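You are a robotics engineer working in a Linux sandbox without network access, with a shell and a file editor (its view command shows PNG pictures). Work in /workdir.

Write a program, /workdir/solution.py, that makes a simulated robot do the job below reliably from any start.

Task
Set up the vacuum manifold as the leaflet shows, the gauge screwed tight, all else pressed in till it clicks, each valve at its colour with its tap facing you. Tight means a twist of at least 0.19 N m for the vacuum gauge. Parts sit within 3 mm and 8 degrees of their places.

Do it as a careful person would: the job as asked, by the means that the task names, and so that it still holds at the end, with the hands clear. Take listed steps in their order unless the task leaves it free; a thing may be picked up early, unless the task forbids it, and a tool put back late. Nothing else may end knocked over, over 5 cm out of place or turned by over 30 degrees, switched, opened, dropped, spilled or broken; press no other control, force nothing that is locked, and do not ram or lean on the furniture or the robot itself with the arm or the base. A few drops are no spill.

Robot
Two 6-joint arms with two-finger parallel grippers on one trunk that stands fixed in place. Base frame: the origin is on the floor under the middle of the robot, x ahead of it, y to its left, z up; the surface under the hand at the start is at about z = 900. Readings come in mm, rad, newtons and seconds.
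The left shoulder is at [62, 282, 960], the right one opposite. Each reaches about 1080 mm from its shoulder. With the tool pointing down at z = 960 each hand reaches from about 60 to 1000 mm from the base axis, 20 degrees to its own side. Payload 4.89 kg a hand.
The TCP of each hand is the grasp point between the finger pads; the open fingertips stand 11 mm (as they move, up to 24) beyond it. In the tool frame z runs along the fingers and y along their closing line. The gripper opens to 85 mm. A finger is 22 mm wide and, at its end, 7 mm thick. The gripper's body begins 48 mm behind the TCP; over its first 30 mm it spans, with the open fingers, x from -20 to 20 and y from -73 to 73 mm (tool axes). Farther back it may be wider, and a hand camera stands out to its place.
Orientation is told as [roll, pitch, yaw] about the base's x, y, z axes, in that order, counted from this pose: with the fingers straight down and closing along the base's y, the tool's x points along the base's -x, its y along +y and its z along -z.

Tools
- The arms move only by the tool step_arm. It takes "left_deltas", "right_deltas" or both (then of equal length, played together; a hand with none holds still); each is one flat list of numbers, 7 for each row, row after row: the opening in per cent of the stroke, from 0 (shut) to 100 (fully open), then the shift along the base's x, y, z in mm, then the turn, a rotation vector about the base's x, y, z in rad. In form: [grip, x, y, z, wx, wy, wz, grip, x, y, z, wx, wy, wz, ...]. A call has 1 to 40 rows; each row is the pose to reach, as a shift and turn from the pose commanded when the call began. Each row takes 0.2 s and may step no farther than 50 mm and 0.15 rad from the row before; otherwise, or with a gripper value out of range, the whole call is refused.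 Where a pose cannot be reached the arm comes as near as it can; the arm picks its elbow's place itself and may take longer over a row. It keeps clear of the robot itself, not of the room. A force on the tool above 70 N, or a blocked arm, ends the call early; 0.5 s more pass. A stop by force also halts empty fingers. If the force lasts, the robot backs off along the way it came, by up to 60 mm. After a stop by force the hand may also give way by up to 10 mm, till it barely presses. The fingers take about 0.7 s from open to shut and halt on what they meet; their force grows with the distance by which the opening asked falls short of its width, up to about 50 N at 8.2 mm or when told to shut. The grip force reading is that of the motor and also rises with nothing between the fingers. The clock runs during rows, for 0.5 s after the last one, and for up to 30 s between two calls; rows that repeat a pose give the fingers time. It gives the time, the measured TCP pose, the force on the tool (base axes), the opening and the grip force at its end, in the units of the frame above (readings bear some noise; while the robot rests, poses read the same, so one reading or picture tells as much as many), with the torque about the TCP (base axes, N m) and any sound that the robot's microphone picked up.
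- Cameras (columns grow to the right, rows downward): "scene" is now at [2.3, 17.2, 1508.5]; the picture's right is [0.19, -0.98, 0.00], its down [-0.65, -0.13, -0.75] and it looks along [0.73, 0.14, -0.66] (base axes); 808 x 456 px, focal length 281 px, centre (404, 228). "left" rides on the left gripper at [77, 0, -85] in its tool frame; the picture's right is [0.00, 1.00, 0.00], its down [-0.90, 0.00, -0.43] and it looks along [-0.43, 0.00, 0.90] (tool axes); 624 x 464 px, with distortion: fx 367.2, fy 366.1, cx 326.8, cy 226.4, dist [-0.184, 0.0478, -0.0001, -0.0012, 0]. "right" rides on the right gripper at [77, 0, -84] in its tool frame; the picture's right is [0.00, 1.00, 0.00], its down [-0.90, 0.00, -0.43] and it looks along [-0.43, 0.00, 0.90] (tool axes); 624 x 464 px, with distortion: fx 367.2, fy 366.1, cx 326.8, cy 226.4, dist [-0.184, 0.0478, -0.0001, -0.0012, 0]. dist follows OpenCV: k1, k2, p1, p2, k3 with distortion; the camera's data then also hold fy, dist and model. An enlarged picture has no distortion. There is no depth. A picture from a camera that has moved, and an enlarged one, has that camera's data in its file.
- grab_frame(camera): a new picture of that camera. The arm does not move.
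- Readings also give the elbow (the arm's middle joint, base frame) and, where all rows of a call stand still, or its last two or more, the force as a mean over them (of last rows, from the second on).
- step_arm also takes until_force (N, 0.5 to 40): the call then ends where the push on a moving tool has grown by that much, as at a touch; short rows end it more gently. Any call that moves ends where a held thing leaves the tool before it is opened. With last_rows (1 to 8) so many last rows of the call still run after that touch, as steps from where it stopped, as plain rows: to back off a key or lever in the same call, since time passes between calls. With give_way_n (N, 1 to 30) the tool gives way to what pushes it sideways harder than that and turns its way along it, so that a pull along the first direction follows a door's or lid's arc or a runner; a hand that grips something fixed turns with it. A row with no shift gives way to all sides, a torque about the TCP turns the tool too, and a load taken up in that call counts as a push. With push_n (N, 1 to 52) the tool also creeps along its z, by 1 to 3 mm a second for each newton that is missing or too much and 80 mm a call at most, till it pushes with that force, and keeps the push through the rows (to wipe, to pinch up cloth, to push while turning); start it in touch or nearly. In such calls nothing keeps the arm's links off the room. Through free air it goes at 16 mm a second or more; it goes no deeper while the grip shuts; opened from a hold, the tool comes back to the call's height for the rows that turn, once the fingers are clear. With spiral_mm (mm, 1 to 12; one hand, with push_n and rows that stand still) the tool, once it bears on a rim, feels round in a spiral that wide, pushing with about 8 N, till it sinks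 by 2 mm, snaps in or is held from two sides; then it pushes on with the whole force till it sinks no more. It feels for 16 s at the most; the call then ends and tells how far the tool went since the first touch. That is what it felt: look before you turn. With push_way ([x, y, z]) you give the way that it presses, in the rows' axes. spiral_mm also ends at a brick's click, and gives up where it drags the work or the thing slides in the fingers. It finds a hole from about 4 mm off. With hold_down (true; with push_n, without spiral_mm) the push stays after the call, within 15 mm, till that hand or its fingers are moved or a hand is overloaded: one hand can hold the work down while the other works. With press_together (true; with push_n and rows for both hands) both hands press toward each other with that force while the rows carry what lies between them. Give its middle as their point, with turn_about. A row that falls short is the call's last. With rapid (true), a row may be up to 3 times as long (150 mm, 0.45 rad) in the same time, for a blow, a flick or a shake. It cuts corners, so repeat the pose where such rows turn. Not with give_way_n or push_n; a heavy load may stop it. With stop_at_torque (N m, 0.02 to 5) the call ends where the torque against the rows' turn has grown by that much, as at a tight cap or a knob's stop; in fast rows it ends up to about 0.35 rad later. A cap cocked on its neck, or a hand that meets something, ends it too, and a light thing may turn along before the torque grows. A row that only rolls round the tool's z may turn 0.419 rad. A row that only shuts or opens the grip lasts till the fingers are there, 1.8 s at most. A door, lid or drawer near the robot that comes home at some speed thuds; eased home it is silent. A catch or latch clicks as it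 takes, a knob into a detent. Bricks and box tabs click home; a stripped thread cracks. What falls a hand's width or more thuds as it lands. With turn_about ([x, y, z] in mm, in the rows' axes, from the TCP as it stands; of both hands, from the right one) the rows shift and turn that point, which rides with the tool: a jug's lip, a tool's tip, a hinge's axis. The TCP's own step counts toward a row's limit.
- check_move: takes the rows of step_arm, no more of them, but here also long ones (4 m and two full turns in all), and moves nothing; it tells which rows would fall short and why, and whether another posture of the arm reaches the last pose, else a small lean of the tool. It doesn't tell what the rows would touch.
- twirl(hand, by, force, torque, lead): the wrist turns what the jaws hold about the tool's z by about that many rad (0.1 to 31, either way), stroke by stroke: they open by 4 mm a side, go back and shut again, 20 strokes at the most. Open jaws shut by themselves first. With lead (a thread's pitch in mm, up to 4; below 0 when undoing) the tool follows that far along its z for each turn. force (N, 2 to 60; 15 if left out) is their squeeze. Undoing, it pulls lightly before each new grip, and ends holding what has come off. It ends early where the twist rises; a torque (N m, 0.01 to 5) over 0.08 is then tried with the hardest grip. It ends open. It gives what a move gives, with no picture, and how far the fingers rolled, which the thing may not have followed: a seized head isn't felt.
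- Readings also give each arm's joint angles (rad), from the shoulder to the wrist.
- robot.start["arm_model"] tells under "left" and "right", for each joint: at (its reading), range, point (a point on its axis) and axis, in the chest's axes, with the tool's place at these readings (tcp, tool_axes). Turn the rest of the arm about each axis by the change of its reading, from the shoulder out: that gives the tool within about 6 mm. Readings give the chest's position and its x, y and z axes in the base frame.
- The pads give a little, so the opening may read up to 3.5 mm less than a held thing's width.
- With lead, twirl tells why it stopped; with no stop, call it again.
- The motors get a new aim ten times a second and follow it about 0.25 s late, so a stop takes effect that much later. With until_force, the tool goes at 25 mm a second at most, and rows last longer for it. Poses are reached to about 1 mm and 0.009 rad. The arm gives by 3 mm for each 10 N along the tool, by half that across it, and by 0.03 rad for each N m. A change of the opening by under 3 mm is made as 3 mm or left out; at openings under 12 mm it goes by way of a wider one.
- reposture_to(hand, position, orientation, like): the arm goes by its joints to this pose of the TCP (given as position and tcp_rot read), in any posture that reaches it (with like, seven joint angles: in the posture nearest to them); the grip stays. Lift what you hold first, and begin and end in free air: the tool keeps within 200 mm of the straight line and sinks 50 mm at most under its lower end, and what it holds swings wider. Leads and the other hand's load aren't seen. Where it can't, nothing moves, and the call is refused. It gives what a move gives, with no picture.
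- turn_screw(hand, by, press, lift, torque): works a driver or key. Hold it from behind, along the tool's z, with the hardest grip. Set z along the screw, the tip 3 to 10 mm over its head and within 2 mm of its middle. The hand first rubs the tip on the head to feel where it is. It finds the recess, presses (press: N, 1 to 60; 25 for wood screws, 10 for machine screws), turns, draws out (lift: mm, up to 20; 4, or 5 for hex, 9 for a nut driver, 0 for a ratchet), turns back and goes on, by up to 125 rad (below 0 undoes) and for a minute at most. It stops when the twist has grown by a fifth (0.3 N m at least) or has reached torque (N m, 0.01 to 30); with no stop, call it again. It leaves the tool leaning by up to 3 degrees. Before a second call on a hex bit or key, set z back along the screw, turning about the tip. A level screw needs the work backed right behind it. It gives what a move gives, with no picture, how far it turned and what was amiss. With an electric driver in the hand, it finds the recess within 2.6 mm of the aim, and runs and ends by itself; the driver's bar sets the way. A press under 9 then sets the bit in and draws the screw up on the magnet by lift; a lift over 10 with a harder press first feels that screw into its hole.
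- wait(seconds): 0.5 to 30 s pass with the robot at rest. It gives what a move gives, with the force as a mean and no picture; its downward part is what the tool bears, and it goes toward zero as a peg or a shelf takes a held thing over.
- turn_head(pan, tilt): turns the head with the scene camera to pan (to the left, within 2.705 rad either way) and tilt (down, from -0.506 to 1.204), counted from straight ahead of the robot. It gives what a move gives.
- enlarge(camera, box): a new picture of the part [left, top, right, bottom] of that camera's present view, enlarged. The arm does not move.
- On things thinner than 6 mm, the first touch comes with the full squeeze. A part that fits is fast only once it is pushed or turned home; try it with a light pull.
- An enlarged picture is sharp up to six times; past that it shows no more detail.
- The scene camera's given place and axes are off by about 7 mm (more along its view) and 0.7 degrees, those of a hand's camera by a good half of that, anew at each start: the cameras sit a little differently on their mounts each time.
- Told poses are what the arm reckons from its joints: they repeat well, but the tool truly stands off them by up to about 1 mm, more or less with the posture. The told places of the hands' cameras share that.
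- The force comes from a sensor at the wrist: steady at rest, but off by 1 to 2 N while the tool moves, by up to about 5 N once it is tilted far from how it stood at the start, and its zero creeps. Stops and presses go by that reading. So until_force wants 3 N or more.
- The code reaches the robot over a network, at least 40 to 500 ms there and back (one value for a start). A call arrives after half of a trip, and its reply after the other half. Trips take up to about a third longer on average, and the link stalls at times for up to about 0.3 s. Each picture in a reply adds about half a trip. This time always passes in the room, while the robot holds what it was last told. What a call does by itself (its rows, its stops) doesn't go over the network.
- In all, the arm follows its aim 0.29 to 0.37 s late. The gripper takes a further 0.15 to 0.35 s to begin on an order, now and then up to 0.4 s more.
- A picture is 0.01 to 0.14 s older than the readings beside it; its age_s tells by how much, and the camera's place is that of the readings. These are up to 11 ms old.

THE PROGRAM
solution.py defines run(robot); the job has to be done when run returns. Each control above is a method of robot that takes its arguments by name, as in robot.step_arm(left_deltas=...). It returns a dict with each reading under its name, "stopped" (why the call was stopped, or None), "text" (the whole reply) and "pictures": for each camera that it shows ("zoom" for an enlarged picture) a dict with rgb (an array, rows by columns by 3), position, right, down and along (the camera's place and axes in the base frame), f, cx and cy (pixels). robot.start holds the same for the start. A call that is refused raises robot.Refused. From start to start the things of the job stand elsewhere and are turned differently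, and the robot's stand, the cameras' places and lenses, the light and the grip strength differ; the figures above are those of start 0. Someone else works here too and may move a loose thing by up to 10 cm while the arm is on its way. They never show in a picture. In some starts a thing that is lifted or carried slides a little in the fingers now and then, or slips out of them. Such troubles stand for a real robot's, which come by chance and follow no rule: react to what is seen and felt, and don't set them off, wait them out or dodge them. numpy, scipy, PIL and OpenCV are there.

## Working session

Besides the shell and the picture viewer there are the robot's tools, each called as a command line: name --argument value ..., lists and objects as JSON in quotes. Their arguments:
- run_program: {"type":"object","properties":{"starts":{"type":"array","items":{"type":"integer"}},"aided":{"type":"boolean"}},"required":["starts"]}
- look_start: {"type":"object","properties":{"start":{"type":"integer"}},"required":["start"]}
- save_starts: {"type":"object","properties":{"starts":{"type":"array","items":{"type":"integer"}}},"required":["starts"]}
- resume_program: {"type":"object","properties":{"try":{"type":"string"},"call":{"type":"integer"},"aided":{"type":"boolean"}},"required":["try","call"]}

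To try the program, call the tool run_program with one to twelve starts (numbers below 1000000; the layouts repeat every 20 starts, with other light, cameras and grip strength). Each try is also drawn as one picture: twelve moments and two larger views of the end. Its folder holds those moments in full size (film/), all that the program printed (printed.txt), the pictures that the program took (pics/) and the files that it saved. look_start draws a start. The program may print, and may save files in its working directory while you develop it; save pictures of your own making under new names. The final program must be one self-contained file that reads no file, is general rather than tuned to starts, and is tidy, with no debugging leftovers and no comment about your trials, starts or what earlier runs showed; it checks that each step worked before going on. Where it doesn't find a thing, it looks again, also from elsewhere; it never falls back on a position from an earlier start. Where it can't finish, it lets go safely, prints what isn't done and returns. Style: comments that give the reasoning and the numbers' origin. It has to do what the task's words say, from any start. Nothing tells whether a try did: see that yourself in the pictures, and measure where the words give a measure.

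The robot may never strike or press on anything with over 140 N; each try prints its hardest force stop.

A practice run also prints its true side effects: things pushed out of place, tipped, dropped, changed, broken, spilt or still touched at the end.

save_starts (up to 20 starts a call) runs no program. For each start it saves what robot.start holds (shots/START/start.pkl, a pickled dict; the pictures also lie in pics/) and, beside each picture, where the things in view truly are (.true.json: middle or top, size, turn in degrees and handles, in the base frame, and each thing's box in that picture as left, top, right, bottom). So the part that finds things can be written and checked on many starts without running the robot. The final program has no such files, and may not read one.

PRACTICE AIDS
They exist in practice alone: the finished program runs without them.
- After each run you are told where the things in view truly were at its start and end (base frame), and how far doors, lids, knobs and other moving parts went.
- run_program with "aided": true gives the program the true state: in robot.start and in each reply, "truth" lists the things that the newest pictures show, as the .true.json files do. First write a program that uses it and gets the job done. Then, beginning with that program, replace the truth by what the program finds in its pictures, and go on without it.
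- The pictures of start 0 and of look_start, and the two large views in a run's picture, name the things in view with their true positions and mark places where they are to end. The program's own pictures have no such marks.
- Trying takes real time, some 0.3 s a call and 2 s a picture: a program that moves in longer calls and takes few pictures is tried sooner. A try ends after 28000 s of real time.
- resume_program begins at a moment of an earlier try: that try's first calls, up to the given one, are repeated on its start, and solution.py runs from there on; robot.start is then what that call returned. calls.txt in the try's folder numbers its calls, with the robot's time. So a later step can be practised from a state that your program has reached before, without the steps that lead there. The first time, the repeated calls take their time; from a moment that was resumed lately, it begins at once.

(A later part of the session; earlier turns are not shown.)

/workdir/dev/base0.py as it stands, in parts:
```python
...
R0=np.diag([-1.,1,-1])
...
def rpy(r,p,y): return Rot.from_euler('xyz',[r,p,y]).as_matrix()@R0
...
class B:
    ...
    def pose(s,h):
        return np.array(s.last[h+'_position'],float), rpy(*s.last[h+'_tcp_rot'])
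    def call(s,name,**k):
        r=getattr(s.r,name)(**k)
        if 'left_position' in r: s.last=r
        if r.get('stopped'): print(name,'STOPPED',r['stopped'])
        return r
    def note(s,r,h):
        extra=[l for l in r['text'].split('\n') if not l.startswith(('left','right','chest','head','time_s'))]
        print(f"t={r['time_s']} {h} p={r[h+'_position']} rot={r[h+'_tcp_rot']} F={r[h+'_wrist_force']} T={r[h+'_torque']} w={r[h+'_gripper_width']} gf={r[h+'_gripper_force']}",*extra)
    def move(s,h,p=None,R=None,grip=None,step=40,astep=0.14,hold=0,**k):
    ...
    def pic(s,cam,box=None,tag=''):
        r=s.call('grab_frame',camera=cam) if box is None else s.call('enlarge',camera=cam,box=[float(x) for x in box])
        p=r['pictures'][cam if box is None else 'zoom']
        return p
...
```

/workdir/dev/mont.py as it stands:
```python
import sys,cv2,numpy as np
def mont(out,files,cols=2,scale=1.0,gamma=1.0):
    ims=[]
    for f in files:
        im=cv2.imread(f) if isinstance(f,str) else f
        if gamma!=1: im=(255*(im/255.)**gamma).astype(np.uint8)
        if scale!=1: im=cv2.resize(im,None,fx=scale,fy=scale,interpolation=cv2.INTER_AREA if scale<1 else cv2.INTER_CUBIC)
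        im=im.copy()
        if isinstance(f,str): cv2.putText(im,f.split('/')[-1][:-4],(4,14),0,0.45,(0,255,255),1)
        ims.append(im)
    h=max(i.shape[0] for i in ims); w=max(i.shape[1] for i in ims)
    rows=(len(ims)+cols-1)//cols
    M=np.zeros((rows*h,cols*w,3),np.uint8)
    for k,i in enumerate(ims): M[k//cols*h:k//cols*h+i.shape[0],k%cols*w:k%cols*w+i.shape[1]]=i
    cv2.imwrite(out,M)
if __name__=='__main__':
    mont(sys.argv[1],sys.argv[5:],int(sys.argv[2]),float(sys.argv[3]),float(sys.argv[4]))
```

```bash
cd /workdir; cat runs/006_start0/printed.txt | cut -c1-420
```

```text
t=12.6 right p=[656.8, -247.5, 976.1] rot=[0.0, 0.0, 0.0] F=[0.1, -0.4, 3.0] T=[0.05, 0.06, 0.01] w=47.6 gf=49.7
t=15.1 right p=[657.1, -248.1, 1039.7] rot=[0.0, 0.0, 0.0] F=[0.0, -0.2, -1.6] T=[0.02, 0.0, -0.01] w=47.6 gf=49.0
step_arm STOPPED stopped in row 15 (right hand): the force on the tool changed by as much as was asked; the commanded pose now lies on the row's line, as far along as the tool got
t=27.2 right p=[611.1, -4.2, 1006.1] rot=[0.002, 0.0, 0.0] F=[-0.4, -0.4, 0.2] T=[0.07, -0.03, 0.01] w=47.6 gf=48.9 stopped in row 15 (right hand): the force on the tool changed by as much as was asked; the commanded pose now lies on the row's line, as far along as the tool got
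   TRUTH [('vacuum gauge', [611.0, -4.0, 981.0], -90.0, 0), ('vacuum manifold', [607.0, 108.0, 934.0], -90.0, 0)]
t=58.5 right p=[611.0, -4.2, 1005.4] rot=[0.0, -0.004, -0.002] F=[0.1, -0.1, 0.0] T=[0.02, 0.02, 0.0] w=70.5 gf=0.0 fingers rolled: 6.283 strokes: 4
   TRUTH [('vacuum gauge', [611.0, -4.0, 979.0], -90.0, 0), ('vacuum manifold', [607.0, 108.0, 934.0], -90.0, 0)]
['stopped', 'text', 'time_s', 'left_position', 'left_tcp_rot', 'left_wrist_force', 'left_mean force', 'left_torque', 'left_gripper_width', 'left_gripper_force', 'left_joint angles', 'left_elbow', 'right_position', 'right_tcp_rot', 'right_wrist_force', 'right_mean force', 'right_torque', 'right_gripper_width', 'right_gripper_force', 'right_joint angles', 'right_elbow', 'chest position', 'chest axes', 'head pan, tilt',
t=90.3 right p=[610.7, -3.8, 1004.0] rot=[-0.009, -0.009, 0.002] F=[-0.1, 0.4, -0.5] T=[-0.07, -0.02, 0.0] w=70.5 gf=0.0 fingers rolled: 6.283 strokes: 4
   TRUTH [('vacuum gauge', [611.0, -4.0, 978.0], -90.0, 0), ('vacuum manifold', [607.0, 108.0, 934.0], -90.0, 0)]
twirl STOPPED the twist at the wrist rose to the torque asked for
t=133.0 right p=[610.9, -3.7, 1004.0] rot=[-0.021, -0.009, 0.124] F=[0.2, -0.5, -0.3] T=[0.07, 0.04, 0.01] w=70.5 gf=0.1 fingers rolled: 5.428 strokes: 5 stopped: the twist at the wrist rose to the torque asked for
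   TRUTH [('vacuum gauge', [610.0, -4.0, 977.0], -85.0, 0), ('vacuum manifold', [607.0, 108.0, 934.0], -90.0, 0)]
t=150.8 left p=[622.5, 465.7, 963.9] rot=[0.002, 0.0, 1.569] F=[-0.2, -0.5, 0.4] T=[0.08, -0.03, 0.0] w=14.0 gf=49.6
t=155.1 left p=[620.9, 465.2, 1039.6] rot=[0.002, 0.0, 1.569] F=[0.0, -0.4, 0.5] T=[0.07, -0.01, -0.01] w=14.0 gf=50.0
step_arm STOPPED stopped in row 8 (left hand): the force on the tool changed by as much as was asked; the commanded pose now lies on the row's line, as far along as the tool got
t=166.4 left p=[611.7, 204.8, 1015.8] rot=[-0.007, 0.0, 1.578] F=[0.8, -0.5, 0.2] T=[0.07, 0.07, -0.01] w=13.5 gf=50.4 stopped in row 8 (left hand): the force on the tool changed by as much as was asked; the commanded pose now lies on the row's line, as far along as the tool got
t=167.8 left p=[611.6, 204.8, 1015.9] rot=[-0.007, 0.0, 1.578] F=[0.4, -0.7, 1.0] T=[0.1, 0.04, -0.01] w=13.5 gf=49.9
step_arm STOPPED stopped in row 4 (left hand): the force on the tool changed by as much as was asked; the commanded pose now lies on the row's line, as far along as the tool got
t=169.8 left p=[611.2, 204.8, 1015.7] rot=[-0.007, 0.0, 1.578] F=[0.6, -0.9, 1.2] T=[0.11, 0.06, -0.01] w=13.5 gf=49.6 stopped in row 4 (left hand): the force on the tool changed by as much as was asked; the commanded pose now lies on the row's line, as far along as the tool got
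t=171.3 left p=[611.2, 204.8, 1015.8] rot=[-0.007, 0.0, 1.578] F=[0.7, -0.6, 1.1] T=[0.1, 0.07, -0.01] w=13.5 gf=49.7
step_arm STOPPED stopped in row 4 (left hand): the force on the tool changed by as much as was asked; the commanded pose now lies on the row's line, as far along as the tool got
t=173.1 left p=[611.2, 204.7, 1015.7] rot=[-0.007, 0.0, 1.578] F=[0.6, -1.0, 1.3] T=[0.13, 0.04, 0.0] w=13.5 gf=49.6 stopped in row 4 (left hand): the force on the tool changed by as much as was asked; the commanded pose now lies on the row's line, as far along as the tool got
t=174.6 left p=[611.2, 204.7, 1015.9] rot=[-0.007, 0.0, 1.578] F=[0.6, -1.0, 1.3] T=[0.14, 0.08, -0.01] w=13.5 gf=50.1
step_arm STOPPED stopped in row 4 (left hand): the force on the tool changed by as much as was asked; the commanded pose now lies on the row's line, as far along as the tool got
t=176.4 left p=[611.2, 204.7, 1015.8] rot=[-0.007, 0.0, 1.578] F=[0.7, -1.2, 1.2] T=[0.16, 0.05, 0.0] w=13.5 gf=50.0 stopped in row 4 (left hand): the force on the tool changed by as much as was asked; the commanded pose now lies on the row's line, as far along as the tool got
t=178.0 left p=[611.2, 204.7, 1015.9] rot=[-0.007, 0.0, 1.578] F=[0.4, -0.6, 1.2] T=[0.09, 0.06, -0.01] w=13.5 gf=50.1
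step_arm STOPPED stopped in row 7 (left hand): the force on the tool changed by as much as was asked; the commanded pose now lies on the row's line, as far along as the tool got
t=180.4 left p=[611.4, 204.5, 1014.8] rot=[-0.007, 0.0, 1.578] F=[0.7, -1.1, 1.2] T=[0.15, 0.0, -0.02] w=13.5 gf=50.1 stopped in row 7 (left hand): the force on the tool changed by as much as was asked; the commanded pose now lies on the row's line, as far along as the tool got
t=181.9 left p=[611.3, 204.5, 1015.0] rot=[-0.007, 0.0, 1.578] F=[0.4, -0.9, 1.3] T=[0.13, -0.01, -0.02] w=13.5 gf=49.9
step_arm STOPPED stopped in row 6 (left hand): the force on the tool changed by as much as was asked; the commanded pose now lies on the row's line, as far along as the tool got
t=183.9 left p=[611.4, 204.5, 1014.9] rot=[-0.007, 0.0, 1.578] F=[0.7, -0.9, 1.6] T=[0.12, 0.04, -0.01] w=13.5 gf=49.6 stopped in row 6 (left hand): the force on the tool changed by as much as was asked; the commanded pose now lies on the row's line, as far along as the tool got
t=185.6 left p=[611.3, 204.5, 1014.9] rot=[-0.007, 0.0, 1.578] F=[0.6, -1.3, 1.4] T=[0.18, 0.07, -0.01] w=13.5 gf=49.6
step_arm STOPPED stopped in row 6 (left hand): the force on the tool changed by as much as was asked; the commanded pose now lies on the row's line, as far along as the tool got
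t=187.8 left p=[611.2, 204.4, 1014.6] rot=[-0.009, -0.002, 1.578] F=[0.4, -1.1, 1.4] T=[0.16, -0.04, -0.01] w=13.5 gf=49.6 stopped in row 6 (left hand): the force on the tool changed by as much as was asked; the commanded pose now lies on the row's line, as far along as the tool got
t=189.3 left p=[611.2, 204.4, 1014.6] rot=[-0.007, -0.002, 1.578] F=[0.1, -0.9, 1.2] T=[0.14, -0.06, -0.01] w=13.5 gf=49.6
   TRUTH [('yellow luer valve', [607.0, 203.0, 983.0], -76.0, 1)]
t=192.6 left p=[610.6, 204.8, 1014.1] rot=[-0.007, -0.002, 1.578] F=[-0.5, -1.2, 0.8] T=[0.18, -0.06, 0.0] w=25.2 gf=0.0
   TRUTH [('yellow luer valve', [537.0, 183.0, 917.0], -63.0, 90)]
t=208.5 right p=[622.5, -139.2, 980.0] rot=[-0.003, 0.0, 1.571] F=[-1.2, 0.5, 0.5] T=[-0.06, -0.16, 0.0] w=17.9 gf=49.7
t=212.9 right p=[622.2, -140.0, 1059.5] rot=[-0.003, 0.0, 1.571] F=[-0.3, -0.9, -0.4] T=[0.13, -0.03, -0.01] w=17.9 gf=49.4
t=230.2 right p=[610.8, 204.7, 1047.2] rot=[0.005, 0.002, 1.571] F=[-0.3, -0.3, 0.5] T=[0.05, -0.04, 0.02] w=17.9 gf=49.9
t=231.7 right p=[610.8, 204.7, 1047.2] rot=[0.005, 0.002, 1.571] F=[-0.4, -0.3, 0.6] T=[0.05, -0.05, 0.02] w=17.9 gf=50.0
t=233.0 right p=[610.7, 205.0, 1046.2] rot=[0.005, 0.002, 1.571] F=[0.1, -0.3, 0.1] T=[0.05, 0.03, 0.02] w=17.9 gf=49.4
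t=234.5 right p=[610.7, 204.9, 1046.1] rot=[0.005, 0.002, 1.571] F=[0.1, -0.5, 0.1] T=[0.08, 0.02, 0.02] w=17.9 gf=49.9
t=235.8 right p=[610.7, 204.9, 1046.1] rot=[0.005, 0.002, 1.571] F=[0.1, -0.7, 0.0] T=[0.1, 0.03, 0.02] w=17.9 gf=50.1
t=237.4 right p=[610.7, 204.9, 1046.1] rot=[0.005, 0.002, 1.571] F=[0.1, -0.6, 0.0] T=[0.09, 0.03, 0.02] w=17.9 gf=49.6
t=238.7 right p=[610.7, 204.9, 1046.1] rot=[0.005, 0.002, 1.571] F=[-0.1, -0.3, 0.1] T=[0.06, 0.0, 0.02] w=17.9 gf=50.3
t=240.2 right p=[610.7, 204.9, 1046.1] rot=[0.005, 0.002, 1.571] F=[0.2, -0.3, 0.0] T=[0.05, 0.03, 0.02] w=17.9 gf=49.8
t=241.5 right p=[612.0, 204.9, 1047.2] rot=[0.005, 0.002, 1.571] F=[0.4, -0.3, -0.3] T=[0.05, 0.06, 0.01] w=17.9 gf=49.7
t=243.0 right p=[612.0, 204.9, 1047.2] rot=[0.005, 0.002, 1.571] F=[0.4, -0.4, -0.1] T=[0.06, 0.06, 0.01] w=17.9 gf=49.8
t=244.4 right p=[610.8, 205.8, 1046.1] rot=[0.005, 0.002, 1.571] F=[-0.3, 0.4, 0.0] T=[-0.06, -0.03, 0.02] w=17.9 gf=49.8
t=245.9 right p=[610.9, 205.7, 1046.1] rot=[0.005, 0.002, 1.571] F=[-0.1, 0.4, -0.1] T=[-0.06, -0.01, 0.01] w=17.9 gf=49.5
t=247.2 right p=[610.8, 204.9, 1046.1] rot=[0.005, 0.002, 1.571] F=[-1.0, -0.6, 0.0] T=[0.09, -0.13, 0.01] w=17.9 gf=49.2
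t=248.8 right p=[610.8, 204.9, 1046.1] rot=[0.005, 0.002, 1.571] F=[-0.9, -0.6, -0.1] T=[0.09, -0.11, 0.01] w=17.9 gf=49.8
t=250.6 right p=[610.8, 204.9, 1046.1] rot=[0.005, 0.002, 1.571] F=[-0.8, -0.8, -0.1] T=[0.11, -0.11, 0.01] w=29.9 gf=0.0
   TRUTH [('vacuum gauge', [610.0, -4.0, 977.0], -85.0, 0), ('yellow luer valve', [537.0, 183.0, 917.0], -63.0, 90), ('binding column', [611.0, 204.0, 989.0], -93.0, 0), ('binding column', [622.0, -190.0, 942.0], -90.0, 0), ('binding column', [692.0, -140.0, 942.0], -90.0, 0), ('binding column', [692.0, -190.0, 942.0], -90.0, 0), ('vacuum manifold', [607.0, 108.0, 934.0], -90.0, 0)]
```

```bash
cd /workdir/runs/006_start0/pics; Z=($(ls *zoom.png)); python3 /workdir/dev/mont.py /workdir/v/a.png 3 0.7 0.7 ${Z[@]:0:5} ${Z[@]:6:1}; grep -n "sound\|click" ../printed.txt | head
```

```text
(no output)
```

View /workdir/v/a.png

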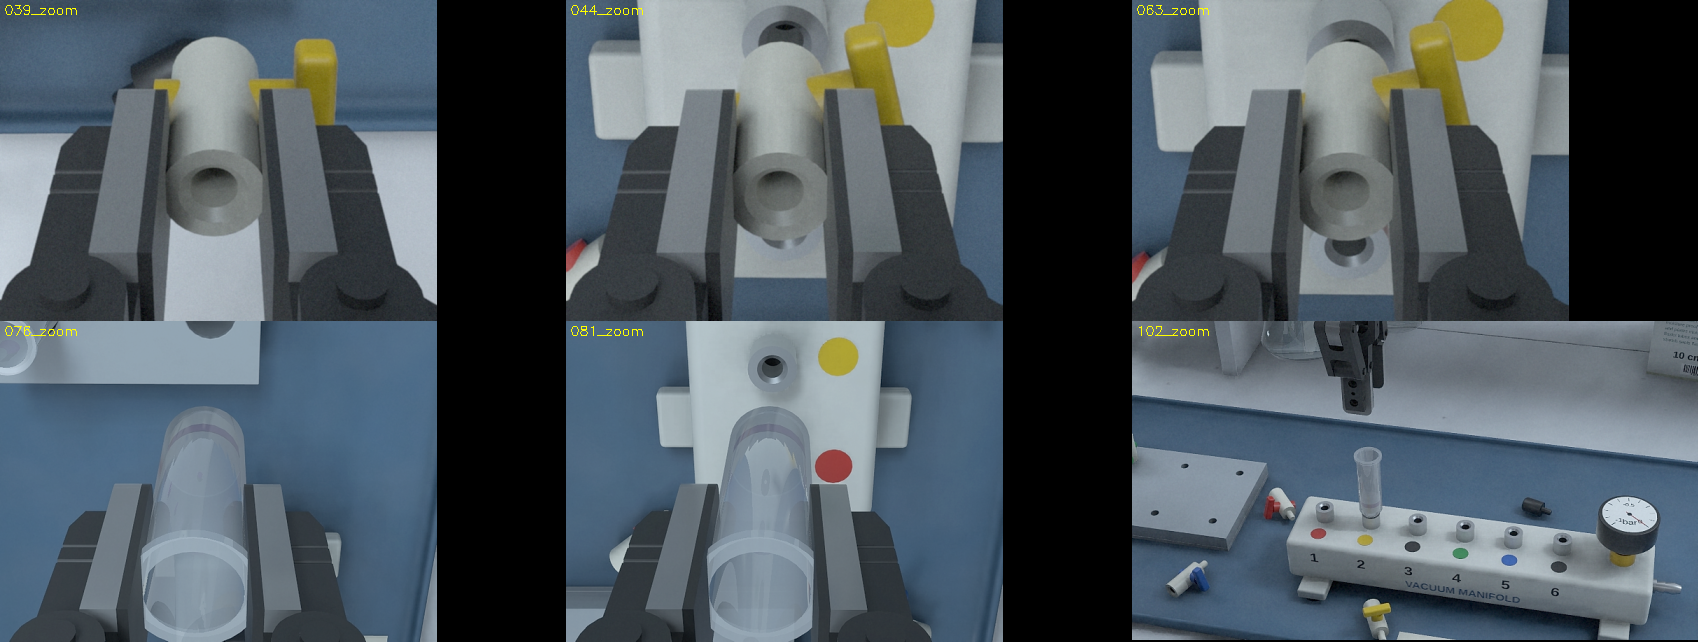

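```bash
cd /workdir; sed -n 26,40p runs/006_start0/calls.txt; cat > dev/e5.py <<'EOF'
def tipz(w): return 11+math.sqrt(57.5**2-(37-(85.3-w)/2)**2)-44
def tr(b,name):
    r=b.call('grab_frame',camera='scene')
    print('   TRUTH',[(t['name'],t['centre'],t['yaw'],t['tilt']) for t in r['truth'] if any(n in t['name'] for n in name)])
def go(b,h,p,R=None,**k):
    b.move(h,p,R,hold=1,**k); return b.move(h,p,R,hold=1)
def press(b,h,n):
    for i in range(n):
        r=b.call('step_arm',**{h+'_deltas':[0,0,0,-1.,0,0,0]*3}); b.note(r,h)
        if r[h+'_wrist_force'][2]>45: break
def run(robot):
    b=B(robot); b.grip['left']=0; b.grip['right']=100
    h='left'; P=np.array([611,204.6,964]); R=rpy(0,0,math.pi/2-0.24)
    go(b,h,[P[0],P[1],1019],R)
    press(b,h,28)
    tr(b,['yellow'])
    b.pic(h,[327-80,220,327+80,340])
    b.call('step_arm',**{h+'_deltas':[0,0,0,10.,0,0,0]})
    b.note(b.move(h,grip=30),h); b.move(h,[P[0],P[1],1100]); b.move(h,[500,450,1200],R0)
    tr(b,['yellow'])
    h='right'; C=[622,-140]; R=rpy(0,0,math.pi/2)
    go(b,h,[C[0],C[1],1050],R,grip=35); go(b,h,[C[0],C[1],977-22+tipz(17)],R)
    b.note(b.move(h,grip=0),h)
    b.note(b.move(h,[C[0],C[1],1060],step=5),h); b.move(h,[C[0],C[1],1110])
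    z=996+60-22+tipz(17)
    go(b,h,[P[0],P[1],1110],R); go(b,h,[P[0],P[1],z+11],R)
    b.pic(h,[327-110,170,327+110,340]); b.pic('scene',[330,170,465,260])
    press(b,h,28)
    b.call('step_arm',**{h+'_deltas':[0,0,0,10.,0,0,0]})
    b.note(b.move(h,grip=35),h); b.move(h,[P[0],P[1],1150])
    tr(b,['yellow','binding','vacuum'])
    b.pic('scene',[330,170,465,260])
EOF
cat dev/base0.py dev/e5.py > solution.py
```

```text
26 147.2 s step_arm
27 148.9 s step_arm
28 150.8 s step_arm
29 155.1 s step_arm
30 155.7 s enlarge
31 158.8 s step_arm
32 160.2 s step_arm
33 161.6 s step_arm
34 163.2 s step_arm
35 163.7 s enlarge
36 166.4 s step_arm
37 167.8 s wait
38 169.8 s step_arm
39 171.3 s wait
40 173.1 s step_arm
```

resume_program --try "006_start0" --call 35 --aided true

```text
start 0: the program ran to its end; ended at 306 s after 83 calls; force stops 0; side effects: none; picture: runs/007_start0/film.png
truly, at the start (base frame, mm): vacuum gauge middle [657.0, -248.0, 950.0], turned -90.0 degrees; luer stopper middle [635.0, 515.0, 911.0], turned 25.0 degrees; luer stopper middle [709.0, 73.0, 911.0], turned -106.0 degrees; red luer valve middle [661.0, 306.0, 912.0], turned -45.0 degrees; yellow luer valve middle [617.0, 465.0, 931.0], turned -90.0 degrees; green luer valve middle [687.0, 465.0, 931.0], turned -90.0 degrees; blue luer valve middle [557.0, 349.0, 912.0], turned 72.0 degrees; binding column middle [622.0, -140.0, 942.0], turned -90.0 degrees; binding column middle [622.0, -190.0, 942.0], turned -90.0 degrees; binding column middle [692.0, -140.0, 942.0], turned -90.0 degrees; binding column middle [692.0, -190.0, 942.0], turned -90.0 degrees; vacuum manifold middle [607.0, 108.0, 934.0], turned -90.0 degrees; valve holder middle [657.0, 410.0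, 912.0], turned -90.0 degrees; manifold tray middle [657.0, 110.0, 906.0], turned -90.0 degrees
truly, at the end (base frame, mm): vacuum gauge middle [611.0, -4.0, 977.0], turned -85.0 degrees; luer stopper middle [636.0, 513.0, 911.0], turned -60.0 degrees; luer stopper middle [708.0, 74.0, 911.0], turned 162.0 degrees; red luer valve middle [661.0, 306.0, 912.0], turned -45.0 degrees; yellow luer valve middle [607.0, 204.0, 975.0], turned -87.0 degrees; green luer valve middle [688.0, 465.0, 931.0], turned -90.0 degrees; blue luer valve middle [558.0, 349.0, 912.0], turned 72.0 degrees; binding column middle [611.0, 205.0, 1021.0], turned -90.0 degrees; binding column middle [692.0, -140.0, 942.0], turned -90.0 degrees; binding column middle [692.0, -190.0, 942.0], turned -90.0 degrees; vacuum manifold middle [607.0, 108.0, 934.0], turned -90.0 degrees; manifold tray middle [657.0, 110.0, 906.0], turned -90.0 degrees; valve holder middle [657.0, 410.0, 912.0], turned -90.0 degrees; foil cap middle [965.0, 375.0, 1066.0], turned 95.0 degrees; conical flask middle [965.0, 375.0, 987.0], turned 95.0 degrees; column holder middle [657.0, -190.0, 921.0], turned -90.0 degrees
truly, parts that move: rear unit fourth drawer slides from 0 (shut) to 300 (open) mm: 0 at the start, 0 to 0 on the way, 0 at the end; film box flap turns from 0 (shut) to 120 (open) degrees: 16 at the start, 16 to 16 on the way, 16 at the end
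, -0.01, 0.01] w=17.9 gf=50.1
t=273.0 right p=[610.9, 205.3, 1059.9] rot=[0.0, 0.004, 1.569] F=[0.5, -1.0, 8.9] T=[-0.02, -0.05, 0.01] w=17.9 gf=50.1
t=274.8 right p=[610.9, 205.1, 1059.9] rot=[0.0, 0.002, 1.569] F=[0.2, 0.0, 8.3] T=[-0.02, -0.05, 0.0] w=17.9 gf=49.9
t=276.5 right p=[610.8, 204.9, 1059.8] rot=[-0.002, 0.002, 1.569] F=[0.3, 0.0, 9.7] T=[0.01, -0.06, 0.01] w=17.9 gf=49.9
t=278.1 right p=[610.4, 204.4, 1059.5] rot=[-0.002, 0.0, 1.569] F=[0.5, 0.2, 11.9] T=[0.02, -0.05, 0.01] w=17.9 gf=50.0
t=279.8 right p=[611.1, 204.8, 1058.9] rot=[-0.002, 0.003, 1.569] F=[-0.3, -2.0, 11.9] T=[0.03, -0.11, 0.02] w=17.9 gf=49.9 heard: snap
t=281.5 right p=[611.0, 204.4, 1058.9] rot=[-0.002, 0.002, 1.569] F=[0.1, -0.8, 13.6] T=[0.08, -0.09, 0.01] w=17.9 gf=49.8
t=283.3 right p=[610.8, 204.6, 1058.9] rot=[-0.003, 0.002, 1.567] F=[0.3, -1.7, 15.2] T=[0.04, -0.13, 0.02] w=17.9 gf=50.4
t=285.0 right p=[610.7, 204.7, 1058.9] rot=[-0.005, 0.003, 1.567] F=[0.3, -1.9, 17.2] T=[0.0, -0.15, 0.02] w=17.9 gf=50.0
t=286.6 right p=[610.7, 204.4, 1058.8] rot=[-0.006, 0.0, 1.569] F=[0.1, -0.8, 19.0] T=[0.02, -0.07, 0.02] w=17.9 gf=50.3
t=288.4 right p=[610.6, 204.6, 1058.8] rot=[-0.007, 0.002, 1.567] F=[0.3, -1.4, 20.6] T=[-0.06, -0.09, 0.01] w=17.9 gf=49.5
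t=290.1 right p=[610.6, 204.8, 1058.8] rot=[-0.007, 0.002, 1.567] F=[0.5, -1.8, 22.6] T=[-0.06, -0.07, 0.01] w=17.9 gf=49.3
t=291.9 right p=[610.6, 204.5, 1058.8] rot=[-0.007, -0.002, 1.569] F=[0.3, -0.7, 24.5] T=[-0.01, -0.04, 0.01] w=17.9 gf=50.1
t=293.6 right p=[610.5, 204.7, 1058.8] rot=[-0.009, 0.0, 1.567] F=[0.6, -1.5, 26.3] T=[-0.08, -0.02, 0.01] w=17.9 gf=50.0
t=295.2 right p=[610.4, 204.8, 1058.8] rot=[-0.009, 0.0, 1.567] F=[0.2, -1.7, 28.1] T=[-0.12, -0.08, 0.01] w=17.9 gf=50.4
t=297.0 right p=[610.5, 204.6, 1058.8] rot=[-0.009, -0.001, 1.567] F=[0.4, -1.3, 29.6] T=[-0.14, 0.0, 0.01] w=17.9 gf=49.7
t=298.8 right p=[610.7, 204.8, 1058.8] rot=[-0.007, 0.0, 1.569] F=[-0.8, -1.4, 31.2] T=[-0.23, 0.05, 0.02] w=17.9 gf=50.0
t=302.4 right p=[610.9, 204.6, 1058.8] rot=[-0.005, 0.0, 1.569] F=[-0.1, 0.4, 0.0] T=[-0.06, 0.0, 0.02] w=29.9 gf=0.0
   TRUTH [('vacuum gauge', [611.0, -4.0, 977.0], -85.0, 0), ('yellow luer valve', [607.0, 204.0, 975.0], -87.0, 0), ('binding column', [611.0, 205.0, 1021.0], -90.0, 0), ('binding column', [622.0, -190.0, 942.0], -90.0, 0), ('binding column', [692.0, -140.0, 942.0], -90.0, 0), ('binding column', [692.0, -190.0, 942.0], -90.0, 0), ('vacuum manifold', [607.0, 108.0, 934.0], -90.0, 0)]
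```

```bash
cd /workdir; cat runs/007*/printed.txt | sed 's/rot=\[[^]]*\]//; s/gf=[0-9.]*//' | cut -c1-330
```

```text
t=168.7 left p=[611.5, 204.7, 1018.3]  F=[-0.3, -0.9, 0.4] T=[0.13, -0.05, -0.01] w=13.5 
t=170.4 left p=[611.5, 204.7, 1017.3]  F=[0.0, -1.4, 0.5] T=[0.21, 0.01, 0.0] w=13.5 
t=172.2 left p=[611.4, 204.7, 1016.4]  F=[0.3, -0.5, 0.6] T=[0.08, 0.05, -0.01] w=13.5 
t=173.8 left p=[611.5, 204.7, 1016.1]  F=[0.2, -0.3, 3.3] T=[0.04, 0.02, -0.01] w=13.5 
t=175.6 left p=[611.8, 204.6, 1015.5]  F=[0.0, -0.7, 4.6] T=[0.12, 0.02, -0.01] w=13.5 
t=177.4 left p=[611.9, 204.6, 1015.0]  F=[-0.3, -1.0, 6.9] T=[0.16, 0.03, 0.0] w=13.5 
t=179.0 left p=[611.6, 204.7, 1015.0]  F=[-0.8, -1.1, 7.5] T=[0.19, 0.01, 0.0] w=13.5 
t=180.8 left p=[611.7, 204.7, 1014.6]  F=[-1.0, -0.9, 8.5] T=[0.19, 0.0, -0.01] w=13.5 
t=182.4 left p=[611.8, 204.6, 1014.5]  F=[-1.7, -1.1, 11.2] T=[0.22, 0.03, 0.0] w=13.5 
t=184.1 left p=[611.9, 204.5, 1014.4]  F=[-2.3, -0.9, 13.7] T=[0.22, 0.05, -0.01] w=13.5 
t=185.8 left p=[612.0, 204.5, 1014.4]  F=[-2.2, -0.8, 13.3] T=[0.19, 0.07, 0.0] w=13.5 
t=187.5 left p=[611.5, 204.0, 1013.5]  F=[-2.9, -1.4, 15.0] T=[0.14, 0.11, 0.0] w=13.5 
t=189.2 left p=[611.2, 204.3, 1012.9]  F=[-2.2, -1.8, 16.3] T=[0.04, 0.15, -0.01] w=13.5 
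t=190.9 left p=[611.2, 204.3, 1012.9]  F=[-2.0, -1.3, 16.3] T=[-0.04, 0.16, -0.02] w=13.5 
t=192.5 left p=[611.1, 204.4, 1012.8]  F=[-2.2, -1.7, 19.8] T=[0.02, 0.17, -0.01] w=13.5 
t=194.2 left p=[611.2, 204.1, 1012.5]  F=[-2.9, 0.4, 21.7] T=[0.09, 0.19, -0.01] w=13.5 
t=195.9 left p=[611.2, 204.3, 1012.5]  F=[-2.3, -1.4, 22.1] T=[0.06, 0.21, -0.01] w=13.5 
t=197.6 left p=[611.2, 204.0, 1012.1]  F=[-2.6, -1.2, 23.8] T=[0.0, 0.18, -0.02] w=13.5 
t=199.3 left p=[611.2, 204.1, 1011.8]  F=[-2.9, -1.3, 25.6] T=[0.02, 0.17, -0.02] w=13.5 
t=201.1 left p=[611.3, 204.1, 1011.6]  F=[-3.2, -1.2, 27.7] T=[0.02, 0.2, -0.02] w=13.5 
t=202.9 left p=[611.3, 204.4, 1011.4]  F=[-3.1, -1.1, 29.8] T=[0.02, 0.24, -0.01] w=13.5 
t=204.7 left p=[611.3, 204.4, 1011.3]  F=[-3.4, -1.2, 30.3] T=[0.05, 0.22, -0.03] w=13.5 
t=206.4 left p=[611.4, 204.4, 1011.2]  F=[-3.8, -1.0, 32.5] T=[0.04, 0.25, -0.02] w=13.5 
t=208.2 left p=[611.4, 204.4, 1007.1]  F=[-4.1, -0.7, 27.7] T=[0.07, 0.11, -0.01] w=13.3  heard: snap
t=209.9 left p=[611.4, 204.3, 1007.1]  F=[-5.4, 1.3, 30.1] T=[0.08, 0.1, -0.02] w=13.3 
t=211.6 left p=[611.4, 204.4, 1007.1]  F=[-5.6, 1.5, 32.1] T=[0.1, 0.15, -0.01] w=13.3 
t=213.2 left p=[611.4, 204.4, 1007.0]  F=[-5.8, 1.5, 34.2] T=[0.13, 0.17, -0.02] w=13.3 
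t=215.1 left p=[611.5, 204.4, 1007.0]  F=[-6.2, 1.7, 36.6] T=[0.12, 0.17, -0.03] w=13.3 
   TRUTH [('yellow luer valve', [607.0, 204.0, 975.0], -87.0, 0)]
t=219.9 left p=[611.5, 204.4, 1006.9]  F=[0.1, -1.2, 0.9] T=[0.18, 0.02, 0.0] w=25.2 
   TRUTH [('yellow luer valve', [607.0, 204.0, 976.0], -87.0, 0)]
t=235.6 right p=[622.1, -140.4, 979.8]  F=[-0.3, 0.1, 0.0] T=[-0.02, -0.03, 0.02] w=17.9 
t=240.1 right p=[621.4, -139.7, 1059.3]  F=[0.0, 0.5, -0.9] T=[-0.06, 0.02, -0.01] w=17.9 
t=252.3 right p=[611.0, 205.1, 1068.0]  F=[-0.1, -0.1, -0.3] T=[0.02, -0.01, 0.02] w=17.9 
t=253.9 right p=[610.7, 205.0, 1067.0]  F=[-0.8, -1.0, -0.1] T=[0.14, -0.12, 0.01] w=17.9 
t=255.6 right p=[610.8, 205.1, 1065.8]  F=[-0.4, -0.5, 0.1] T=[0.07, -0.06, 0.02] w=17.9 
t=257.4 right p=[611.0, 204.9, 1065.1]  F=[0.8, -0.5, 0.6] T=[0.0, 0.02, 0.0] w=17.9 
t=259.1 right p=[611.0, 205.0, 1063.8]  F=[0.7, 0.1, 0.3] T=[-0.03, 0.07, 0.01] w=17.9 
t=260.8 right p=[611.0, 204.9, 1063.0]  F=[0.8, 0.3, 0.2] T=[-0.06, 0.12, 0.02] w=17.9 
t=262.6 right p=[611.0, 204.9, 1061.9]  F=[0.4, 0.0, -0.4] T=[-0.03, 0.03, 0.02] w=17.9 
t=264.4 right p=[611.1, 204.9, 1061.0]  F=[-0.2, 0.1, 0.1] T=[-0.02, -0.04, 0.01] w=17.9 
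t=266.2 right p=[611.2, 205.0, 1060.1]  F=[0.0, 0.3, 0.9] T=[-0.04, -0.02, 0.01] w=17.9 
t=267.9 right p=[611.2, 205.0, 1060.0]  F=[-0.1, 0.1, 3.0] T=[-0.01, -0.04, 0.01] w=17.9 
t=269.6 right p=[611.1, 204.9, 1060.0]  F=[0.1, 0.2, 4.5] T=[-0.02, -0.02, 0.01] w=17.9 
t=271.3 right p=[611.1, 204.8, 1060.0]  F=[0.2, -0.2, 6.0] T=[0.04, -0.01, 0.01] w=17.9 
t=273.0 right p=[610.9, 205.3, 1059.9]  F=[0.5, -1.0, 8.9] T=[-0.02, -0.05, 0.01] w=17.9 
t=274.8 right p=[610.9, 205.1, 1059.9]  F=[0.2, 0.0, 8.3] T=[-0.02, -0.05, 0.0] w=17.9 
t=276.5 right p=[610.8, 204.9, 1059.8]  F=[0.3, 0.0, 9.7] T=[0.01, -0.06, 0.01] w=17.9 
t=278.1 right p=[610.4, 204.4, 1059.5]  F=[0.5, 0.2, 11.9] T=[0.02, -0.05, 0.01] w=17.9 
t=279.8 right p=[611.1, 204.8, 1058.9]  F=[-0.3, -2.0, 11.9] T=[0.03, -0.11, 0.02] w=17.9  heard: snap
t=281.5 right p=[611.0, 204.4, 1058.9]  F=[0.1, -0.8, 13.6] T=[0.08, -0.09, 0.01] w=17.9 
t=283.3 right p=[610.8, 204.6, 1058.9]  F=[0.3, -1.7, 15.2] T=[0.04, -0.13, 0.02] w=17.9 
t=285.0 right p=[610.7, 204.7, 1058.9]  F=[0.3, -1.9, 17.2] T=[0.0, -0.15, 0.02] w=17.9 
t=286.6 right p=[610.7, 204.4, 1058.8]  F=[0.1, -0.8, 19.0] T=[0.02, -0.07, 0.02] w=17.9 
t=288.4 right p=[610.6, 204.6, 1058.8]  F=[0.3, -1.4, 20.6] T=[-0.06, -0.09, 0.01] w=17.9 
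t=290.1 right p=[610.6, 204.8, 1058.8]  F=[0.5, -1.8, 22.6] T=[-0.06, -0.07, 0.01] w=17.9 
t=291.9 right p=[610.6, 204.5, 1058.8]  F=[0.3, -0.7, 24.5] T=[-0.01, -0.04, 0.01] w=17.9 
t=293.6 right p=[610.5, 204.7, 1058.8]  F=[0.6, -1.5, 26.3] T=[-0.08, -0.02, 0.01] w=17.9 
t=295.2 right p=[610.4, 204.8, 1058.8]  F=[0.2, -1.7, 28.1] T=[-0.12, -0.08, 0.01] w=17.9 
t=297.0 right p=[610.5, 204.6, 1058.8]  F=[0.4, -1.3, 29.6] T=[-0.14, 0.0, 0.01] w=17.9 
t=298.8 right p=[610.7, 204.8, 1058.8]  F=[-0.8, -1.4, 31.2] T=[-0.23, 0.05, 0.02] w=17.9 
t=302.4 right p=[610.9, 204.6, 1058.8]  F=[-0.1, 0.4, 0.0] T=[-0.06, 0.0, 0.02] w=29.9 
   TRUTH [('vacuum gauge', [611.0, -4.0, 977.0], -85.0, 0), ('yellow luer valve', [607.0, 204.0, 975.0], -87.0, 0), ('binding column', [611.0, 205.0, 1021.0], -90.0, 0), ('binding column', [622.0, -190.0, 942.0], -90.0, 0), ('binding column', [692.0, -140.0, 942.0], -90.0, 0), ('binding column', [692.0, -190.0, 942.0], -90.0, 0)
```

```bash
cd /workdir; ls . src dev runs
cat > dev/e6.py <<'EOF'
def go(b,h,p,R=None,**k):
    b.move(h,p,R,hold=1,**k); return b.move(h,p,R,hold=1)
def run(robot):
    b=B(robot); b.grip['left']=0; b.grip['right']=100
    h='left'; P=np.array([611,204.6,964])
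    for yaw in (-0.24,0.3):
      R=rpy(0,0,math.pi/2+yaw)
      for dx,dy in ((0,0),(-1,0),(-2,0),(-3,0),(1,0),(-1,1),(-1,2),(-1,-1),(-1,-2))[:9 if yaw<0 else 3]:
        go(b,h,[P[0]+dx,P[1]+dy,1019],R); p0=b.pose(h)[0]
        r=robot.step_arm(left_deltas=sum([[0,0,0,-.5*i,0,0,0] for i in range(1,25)],[]),until_force=4); b.last=r
        print(yaw,dx,dy,p0,r['left_position'],r['left_wrist_force'],r.get('left_mean force'),'snap' in r['text'],bool(r['stopped']))
        b.move(h,b.pose(h)[0]*[1,1,0]+[0,0,1020])
    print([(t['name'],t['centre'],t['yaw'],t['tilt']) for t in b.call('grab_frame',camera='left')['truth'] if 'yellow' in t['name']])
EOF
cat dev/base0.py dev/e6.py > solution.py
```

```text
.:
dev
pics
runs
shots
solution.py
src
start0
v

dev:
base0.py
e1.py
e2.py
e3.py
e4.py
e5.py
lib.py
mont.py

runs:
002_start0
003_start0
004_start0
005_start0
005_start5
006_start0
007_start0

src:
10_geom.py
20_shapes.py
30_view.py
```

resume_program --try "006_start0" --call 35 --aided true

```text
start 0: the program ran to its end; ended at 256 s after 49 calls; force stops 0; side effects: vac valve yellow is still touched; picture: runs/008_start0/film.png
truly, at the start (base frame, mm): vacuum gauge middle [657.0, -248.0, 950.0], turned -90.0 degrees; luer stopper middle [635.0, 515.0, 911.0], turned 25.0 degrees; luer stopper middle [709.0, 73.0, 911.0], turned -106.0 degrees; red luer valve middle [661.0, 306.0, 912.0], turned -45.0 degrees; yellow luer valve middle [617.0, 465.0, 931.0], turned -90.0 degrees; green luer valve middle [687.0, 465.0, 931.0], turned -90.0 degrees; blue luer valve middle [557.0, 349.0, 912.0], turned 72.0 degrees; binding column middle [622.0, -140.0, 942.0], turned -90.0 degrees; binding column middle [622.0, -190.0, 942.0], turned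 -90.0 degrees; binding column middle [692.0, -140.0, 942.0], turned -90.0 degrees; binding column middle [692.0, -190.0, 942.0], turned -90.0 degrees; vacuum manifold middle [607.0, 108.0, 934.0], turned -90.0 degrees; valve holder middle [657.0, 410.0, 912.0], turned -90.0 degrees; manifold tray middle [657.0, 110.0, 906.0], turned -90.0 degrees
truly, at the end (base frame, mm): vacuum gauge middle [610.0, -4.0, 977.0], turned -85.0 degrees; luer stopper middle [636.0, 513.0, 911.0], turned -60.0 degrees; luer stopper middle [707.0, 74.0, 911.0], turned 162.0 degrees; red luer valve middle [661.0, 306.0, 912.0], turned -45.0 degrees; yellow luer valve middle [604.0, 202.0, 988.0], turned -58.0 degrees; green luer valve middle [688.0, 465.0, 931.0], turned -90.0 degrees; blue luer valve middle [557.0, 349.0, 912.0], turned 72.0 degrees; binding column middle [622.0, -140.0, 942.0], turned -90.0 degrees; binding column middle [622.0, -190.0, 942.0], turned -90.0 degrees; binding column middle [692.0, -140.0, 942.0], turned -90.0 degrees; binding column middle [692.0, -190.0, 942.0], turned -90.0 degrees; vacuum manifold middle [607.0, 108.0, 934.0], turned -90.0 degrees; manifold tray middle [657.0, 110.0, 906.0], turned -90.0 degrees; valve holder middle [657.0, 410.0, 912.0], turned -90.0 degrees; column holder middle [657.0, -190.0, 921.0], turned -90.0 degrees; foil cap middle [1035.0, 285.0, 983.0], turned 89.0 degrees
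-0.24 0 0 [ 610.5  204.6 1018.2] [610.6, 204.5, 1015.6] [0.2, -0.7, 1.3] None False True
-0.24 -1 0 [ 609.6  204.2 1018.7] [609.8, 204.3, 1015.5] [0.4, -0.9, 1.8] None False True
-0.24 -2 0 [ 608.6  204.1 1018.8] [609.1, 204.0, 1015.7] [0.2, -0.6, 1.0] None False True
-0.24 -3 0 [ 608.   204.6 1018.8] [608.0, 204.8, 1016.5] [-0.4, -0.3, 1.5] None False True
-0.24 1 0 [ 612.5  204.5 1018.7] [612.5, 204.5, 1015.7] [-0.3, -0.5, 1.8] None False True
-0.24 -1 1 [ 609.4  204.8 1019.9] [609.8, 205.2, 1015.3] [0.6, -0.9, 0.3] None False True
-0.24 -1 2 [ 609.5  206.9 1018.8] [609.7, 206.9, 1016.7] [-0.2, -1.0, 0.2] None False True
-0.24 -1 -1 [ 609.8  203.6 1019.3] [610.1, 203.6, 1015.8] [0.3, -1.0, 1.6] None False True
-0.24 -1 -2 [ 609.3  202.4 1019.6] [609.4, 202.6, 1016.1] [0.1, -0.7, 0.8] None False True
0.3 0 0 [ 611.2  204.  1019.3] [611.7, 203.9, 1015.4] [-0.1, -1.1, 1.2] None False True
0.3 -1 0 [ 610.   204.9 1018.6] [609.5, 204.5, 1015.6] [0.1, -1.3, 1.3] None False True
0.3 -2 0 [ 608.3  204.5 1018.8] [608.4, 204.5, 1016.3] [0.5, -1.3, 0.6] None False True
[('yellow luer valve', [604.0, 202.0, 988.0], -58.0, 1)]
```

```bash
cd /workdir; cat > dev/e7.py <<'EOF'
def go(b,h,p,R=None,**k):
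    return b.move(h,p,R,hold=2,**k)
def run(robot):
    b=B(robot); b.grip['left']=0; b.grip['right']=100
    h='left'; P=np.array([611,204.6,964]); R=rpy(0,0,math.pi/2-0.24)
    def out():
        r=b.move(h,b.pose(h)[0]*[1,1,0]+[0,0,1024],step=3,hold=2); print('   out',r['left_position'],r['left_gripper_width'],r['text'].split('tilt:')[-1][14:].replace('\n',' '))
    for name,dx,dy,n,kw in (('rim',-5,0,5,dict(push_n=20)),('push8',0,0,10,dict(push_n=8)),('give',0,0,15,dict(push_n=8,give_way_n=1)),('give',1,1,15,dict(push_n=8,give_way_n=1)),
             ('spiral',0,0,3,dict(push_n=8,spiral_mm=3)),('spiral',1,-1,3,dict(push_n=8,spiral_mm=3)),('spiral',-2,1.5,3,dict(push_n=8,spiral_mm=3)),('spiral',0,0,3,dict(push_n=25,spiral_mm=3))):
        go(b,h,[P[0]+dx,P[1]+dy,1019],R); print(name,dx,dy,b.pose(h)[0],b.last['time_s'])
        try: b.note(b.call('step_arm',left_deltas=[0]*7*n,**kw),h)
        except robot.Refused as e: print('refused',e)
        out()
    print([(t['name'],t['centre'],t['yaw'],t['tilt']) for t in b.call('grab_frame',camera='left')['truth'] if 'yellow' in t['name']])
EOF
cat dev/base0.py dev/e7.py > solution.py
```

```text
(no output)
```

resume_program --try "006_start0" --call 35 --aided true

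```text
start 0: the program ran to its end; ended at 255 s after 25 calls; force stops 0; side effects: vac valve yellow is still touched; picture: runs/009_start0/film.png
truly, at the start (base frame, mm): vacuum gauge middle [657.0, -248.0, 950.0], turned -90.0 degrees; luer stopper middle [635.0, 515.0, 911.0], turned 25.0 degrees; luer stopper middle [709.0, 73.0, 911.0], turned -106.0 degrees; red luer valve middle [661.0, 306.0, 912.0], turned -45.0 degrees; yellow luer valve middle [617.0, 465.0, 931.0], turned -90.0 degrees; green luer valve middle [687.0, 465.0, 931.0], turned -90.0 degrees; blue luer valve middle [557.0, 349.0, 912.0], turned 72.0 degrees; binding column middle [622.0, -140.0, 942.0], turned -90.0 degrees; binding column middle [622.0, -190.0, 942.0], turned -90.0 degrees; binding column middle [692.0, -140.0, 942.0], turned -90.0 degrees; binding column middle [692.0, -190.0, 942.0], turned -90.0 degrees; vacuum manifold middle [607.0, 108.0, 934.0], turned -90.0 degrees; valve holder middle [657.0, 410.0, 912.0], turned -90.0 degrees; manifold tray middle [657.0, 110.0, 906.0], turned -90.0 degrees
truly, at the end (base frame, mm): vacuum gauge middle [611.0, -3.0, 977.0], turned -85.0 degrees; luer stopper middle [707.0, 74.0, 911.0], turned 162.0 degrees; red luer valve middle [661.0, 306.0, 912.0], turned -45.0 degrees; yellow luer valve middle [607.0, 204.0, 987.0], turned -81.0 degrees; green luer valve middle [688.0, 465.0, 931.0], turned -90.0 degrees; blue luer valve middle [557.0, 349.0, 912.0], turned 72.0 degrees; binding column middle [622.0, -140.0, 942.0], turned -90.0 degrees; binding column middle [622.0, -190.0, 942.0], turned -90.0 degrees; binding column middle [692.0, -140.0, 942.0], turned -90.0 degrees; binding column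 middle [692.0, -190.0, 942.0], turned -90.0 degrees; vacuum manifold middle [607.0, 109.0, 934.0], turned -90.0 degrees; manifold tray middle [657.0, 110.0, 906.0], turned -90.0 degrees; valve holder middle [657.0, 410.0, 912.0], turned -90.0 degrees; column holder middle [657.0, -190.0, 921.0], turned -90.0 degrees; conical flask middle [965.0, 375.0, 987.0], turned 95.0 degrees; foil cap middle [1035.0, 285.0, 983.0], turned 89.0 degrees
016.4] 13.5 ]
push8 0 0 [ 610.9  204.6 1017.3] 172.0
t=175.1 left p=[611.0, 204.5, 1015.0] rot=[0.003, -0.007, 1.333] F=[-0.5, -0.3, 8.2] T=[0.08, 0.06, -0.02] w=13.5 gf=49.8
   out [610.9, 204.4, 1021.4] 13.5 ]
give 0 0 [ 610.8  204.4 1019. ] 178.9
t=183.1 left p=[611.3, 204.0, 1014.4] rot=[-0.005, -0.002, 1.333] F=[-1.6, -0.5, 9.3] T=[0.14, 0.06, -0.01] w=13.5 gf=49.6
   out [610.4, 204.1, 1020.0] 13.5 ]
give 1 1 [ 612.4  205.3 1019.2] 187.0
t=191.1 left p=[613.1, 205.3, 1015.5] rot=[0.014, 0.002, 1.325] F=[-1.1, 0.4, 8.1] T=[0.04, 0.02, -0.01] w=13.5 gf=49.6
   out [612.4, 205.5, 1020.6] 13.5 ]
spiral 0 0 [ 611.3  204.5 1019.6] 194.9
step_arm STOPPED stopped in row 3 (left hand): it sank and bears again, or is held from two sides; the commanded pose is now the measured one
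t=202.5 left p=[608.3, 204.0, 1015.0] rot=[-0.019, -0.01, 1.337] F=[-2.0, -1.6, 3.8] T=[0.07, 0.1, -0.01] w=13.3 gf=49.8 the left tool went since the first touch: [-3.3, -0.5, 0.6] stopped in row 3 (left hand): it sank and bears again, or is held from two sides; the commanded pose is now the measured one
   out [608.8, 204.3, 1023.3] 12.7 ]
spiral 1 -1 [ 612.5  203.7 1019.1] 206.4
step_arm STOPPED stopped in row 3 (left hand): it sank and bears again, or is held from two sides; the commanded pose is now the measured one
t=214.3 left p=[606.7, 201.7, 1014.9] rot=[-0.019, -0.012, 1.33] F=[-1.2, -1.0, 2.1] T=[0.1, 0.17, -0.02] w=13.3 gf=49.8 the left tool went since the first touch: [-5.5, -2.0, -1.2] stopped in row 3 (left hand): it sank and bears again, or is held from two sides; the commanded pose is now the measured one
   out [607.0, 202.0, 1023.3] 12.7 ]
spiral -2 1.5 [ 609.4  206.1 1020.1] 218.3
step_arm STOPPED stopped in row 3 (left hand): it sank and bears again, or is held from two sides; the commanded pose is now the measured one
t=230.0 left p=[607.5, 201.5, 1014.5] rot=[-0.007, -0.012, 1.341] F=[-2.1, -1.0, 2.3] T=[0.1, 0.12, 0.0] w=12.7 gf=50.1 the left tool went since the first touch: [-2.0, -4.4, -2.0] stopped in row 3 (left hand): it sank and bears again, or is held from two sides; the commanded pose is now the measured one
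   out [607.8, 201.8, 1023.6] 12.7 ]
spiral 0 0 [ 610.6  204.5 1019.5] 233.9
t=251.9 left p=[609.0, 202.7, 1012.3] rot=[0.012, 0.005, 1.325] F=[-5.5, -3.7, 10.0] T=[-0.06, 0.3, 0.0] w=12.7 gf=49.6 the left tool went since the first touch: [-1.6, -1.9, -4.3]
   out [611.2, 204.2, 1019.4] 12.7 ]
[('yellow luer valve', [607.0, 204.0, 987.0], -81.0, 5)]
```

```bash
cd /workdir; head -n 22 runs/009*/printed.txt | cut -c1-520
```

```text
rim -5 0 [ 606.   205.  1019.2] 165.8
t=168.0 left p=[606.2, 205.0, 1016.4] rot=[0.0, 0.0, 1.325] F=[-4.1, 0.1, 19.6] T=[0.19, 0.1, -0.02] w=13.5 gf=49.9
   out [606.3, 205.0, 1016.4] 13.5 ]
push8 0 0 [ 610.9  204.6 1017.3] 172.0
t=175.1 left p=[611.0, 204.5, 1015.0] rot=[0.003, -0.007, 1.333] F=[-0.5, -0.3, 8.2] T=[0.08, 0.06, -0.02] w=13.5 gf=49.8
   out [610.9, 204.4, 1021.4] 13.5 ]
give 0 0 [ 610.8  204.4 1019. ] 178.9
t=183.1 left p=[611.3, 204.0, 1014.4] rot=[-0.005, -0.002, 1.333] F=[-1.6, -0.5, 9.3] T=[0.14, 0.06, -0.01] w=13.5 gf=49.6
   out [610.4, 204.1, 1020.0] 13.5 ]
give 1 1 [ 612.4  205.3 1019.2] 187.0
t=191.1 left p=[613.1, 205.3, 1015.5] rot=[0.014, 0.002, 1.325] F=[-1.1, 0.4, 8.1] T=[0.04, 0.02, -0.01] w=13.5 gf=49.6
   out [612.4, 205.5, 1020.6] 13.5 ]
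spiral 0 0 [ 611.3  204.5 1019.6] 194.9
step_arm STOPPED stopped in row 3 (left hand): it sank and bears again, or is held from two sides; the commanded pose is now the measured one
t=202.5 left p=[608.3, 204.0, 1015.0] rot=[-0.019, -0.01, 1.337] F=[-2.0, -1.6, 3.8] T=[0.07, 0.1, -0.01] w=13.3 gf=49.8 the left tool went since the first touch: [-3.3, -0.5, 0.6] stopped in row 3 (left hand): it sank and bears again, or is held from two sides; the commanded pose is now the measured one
   out [608.8, 204.3, 1023.3] 12.7 ]
spiral 1 -1 [ 612.5  203.7 1019.1] 206.4
step_arm STOPPED stopped in row 3 (left hand): it sank and bears again, or is held from two sides; the commanded pose is now the measured one
t=214.3 left p=[606.7, 201.7, 1014.9] rot=[-0.019, -0.012, 1.33] F=[-1.2, -1.0, 2.1] T=[0.1, 0.17, -0.02] w=13.3 gf=49.8 the left tool went since the first touch: [-5.5, -2.0, -1.2] stopped in row 3 (left hand): it sank and bears again, or is held from two sides; the commanded pose is now the measured one
   out [607.0, 202.0, 1023.3] 12.7 ]
spiral -2 1.5 [ 609.4  206.1 1020.1] 218.3
step_arm STOPPED stopped in row 3 (left hand): it sank and bears again, or is held from two sides; the commanded pose is now the measured one
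```

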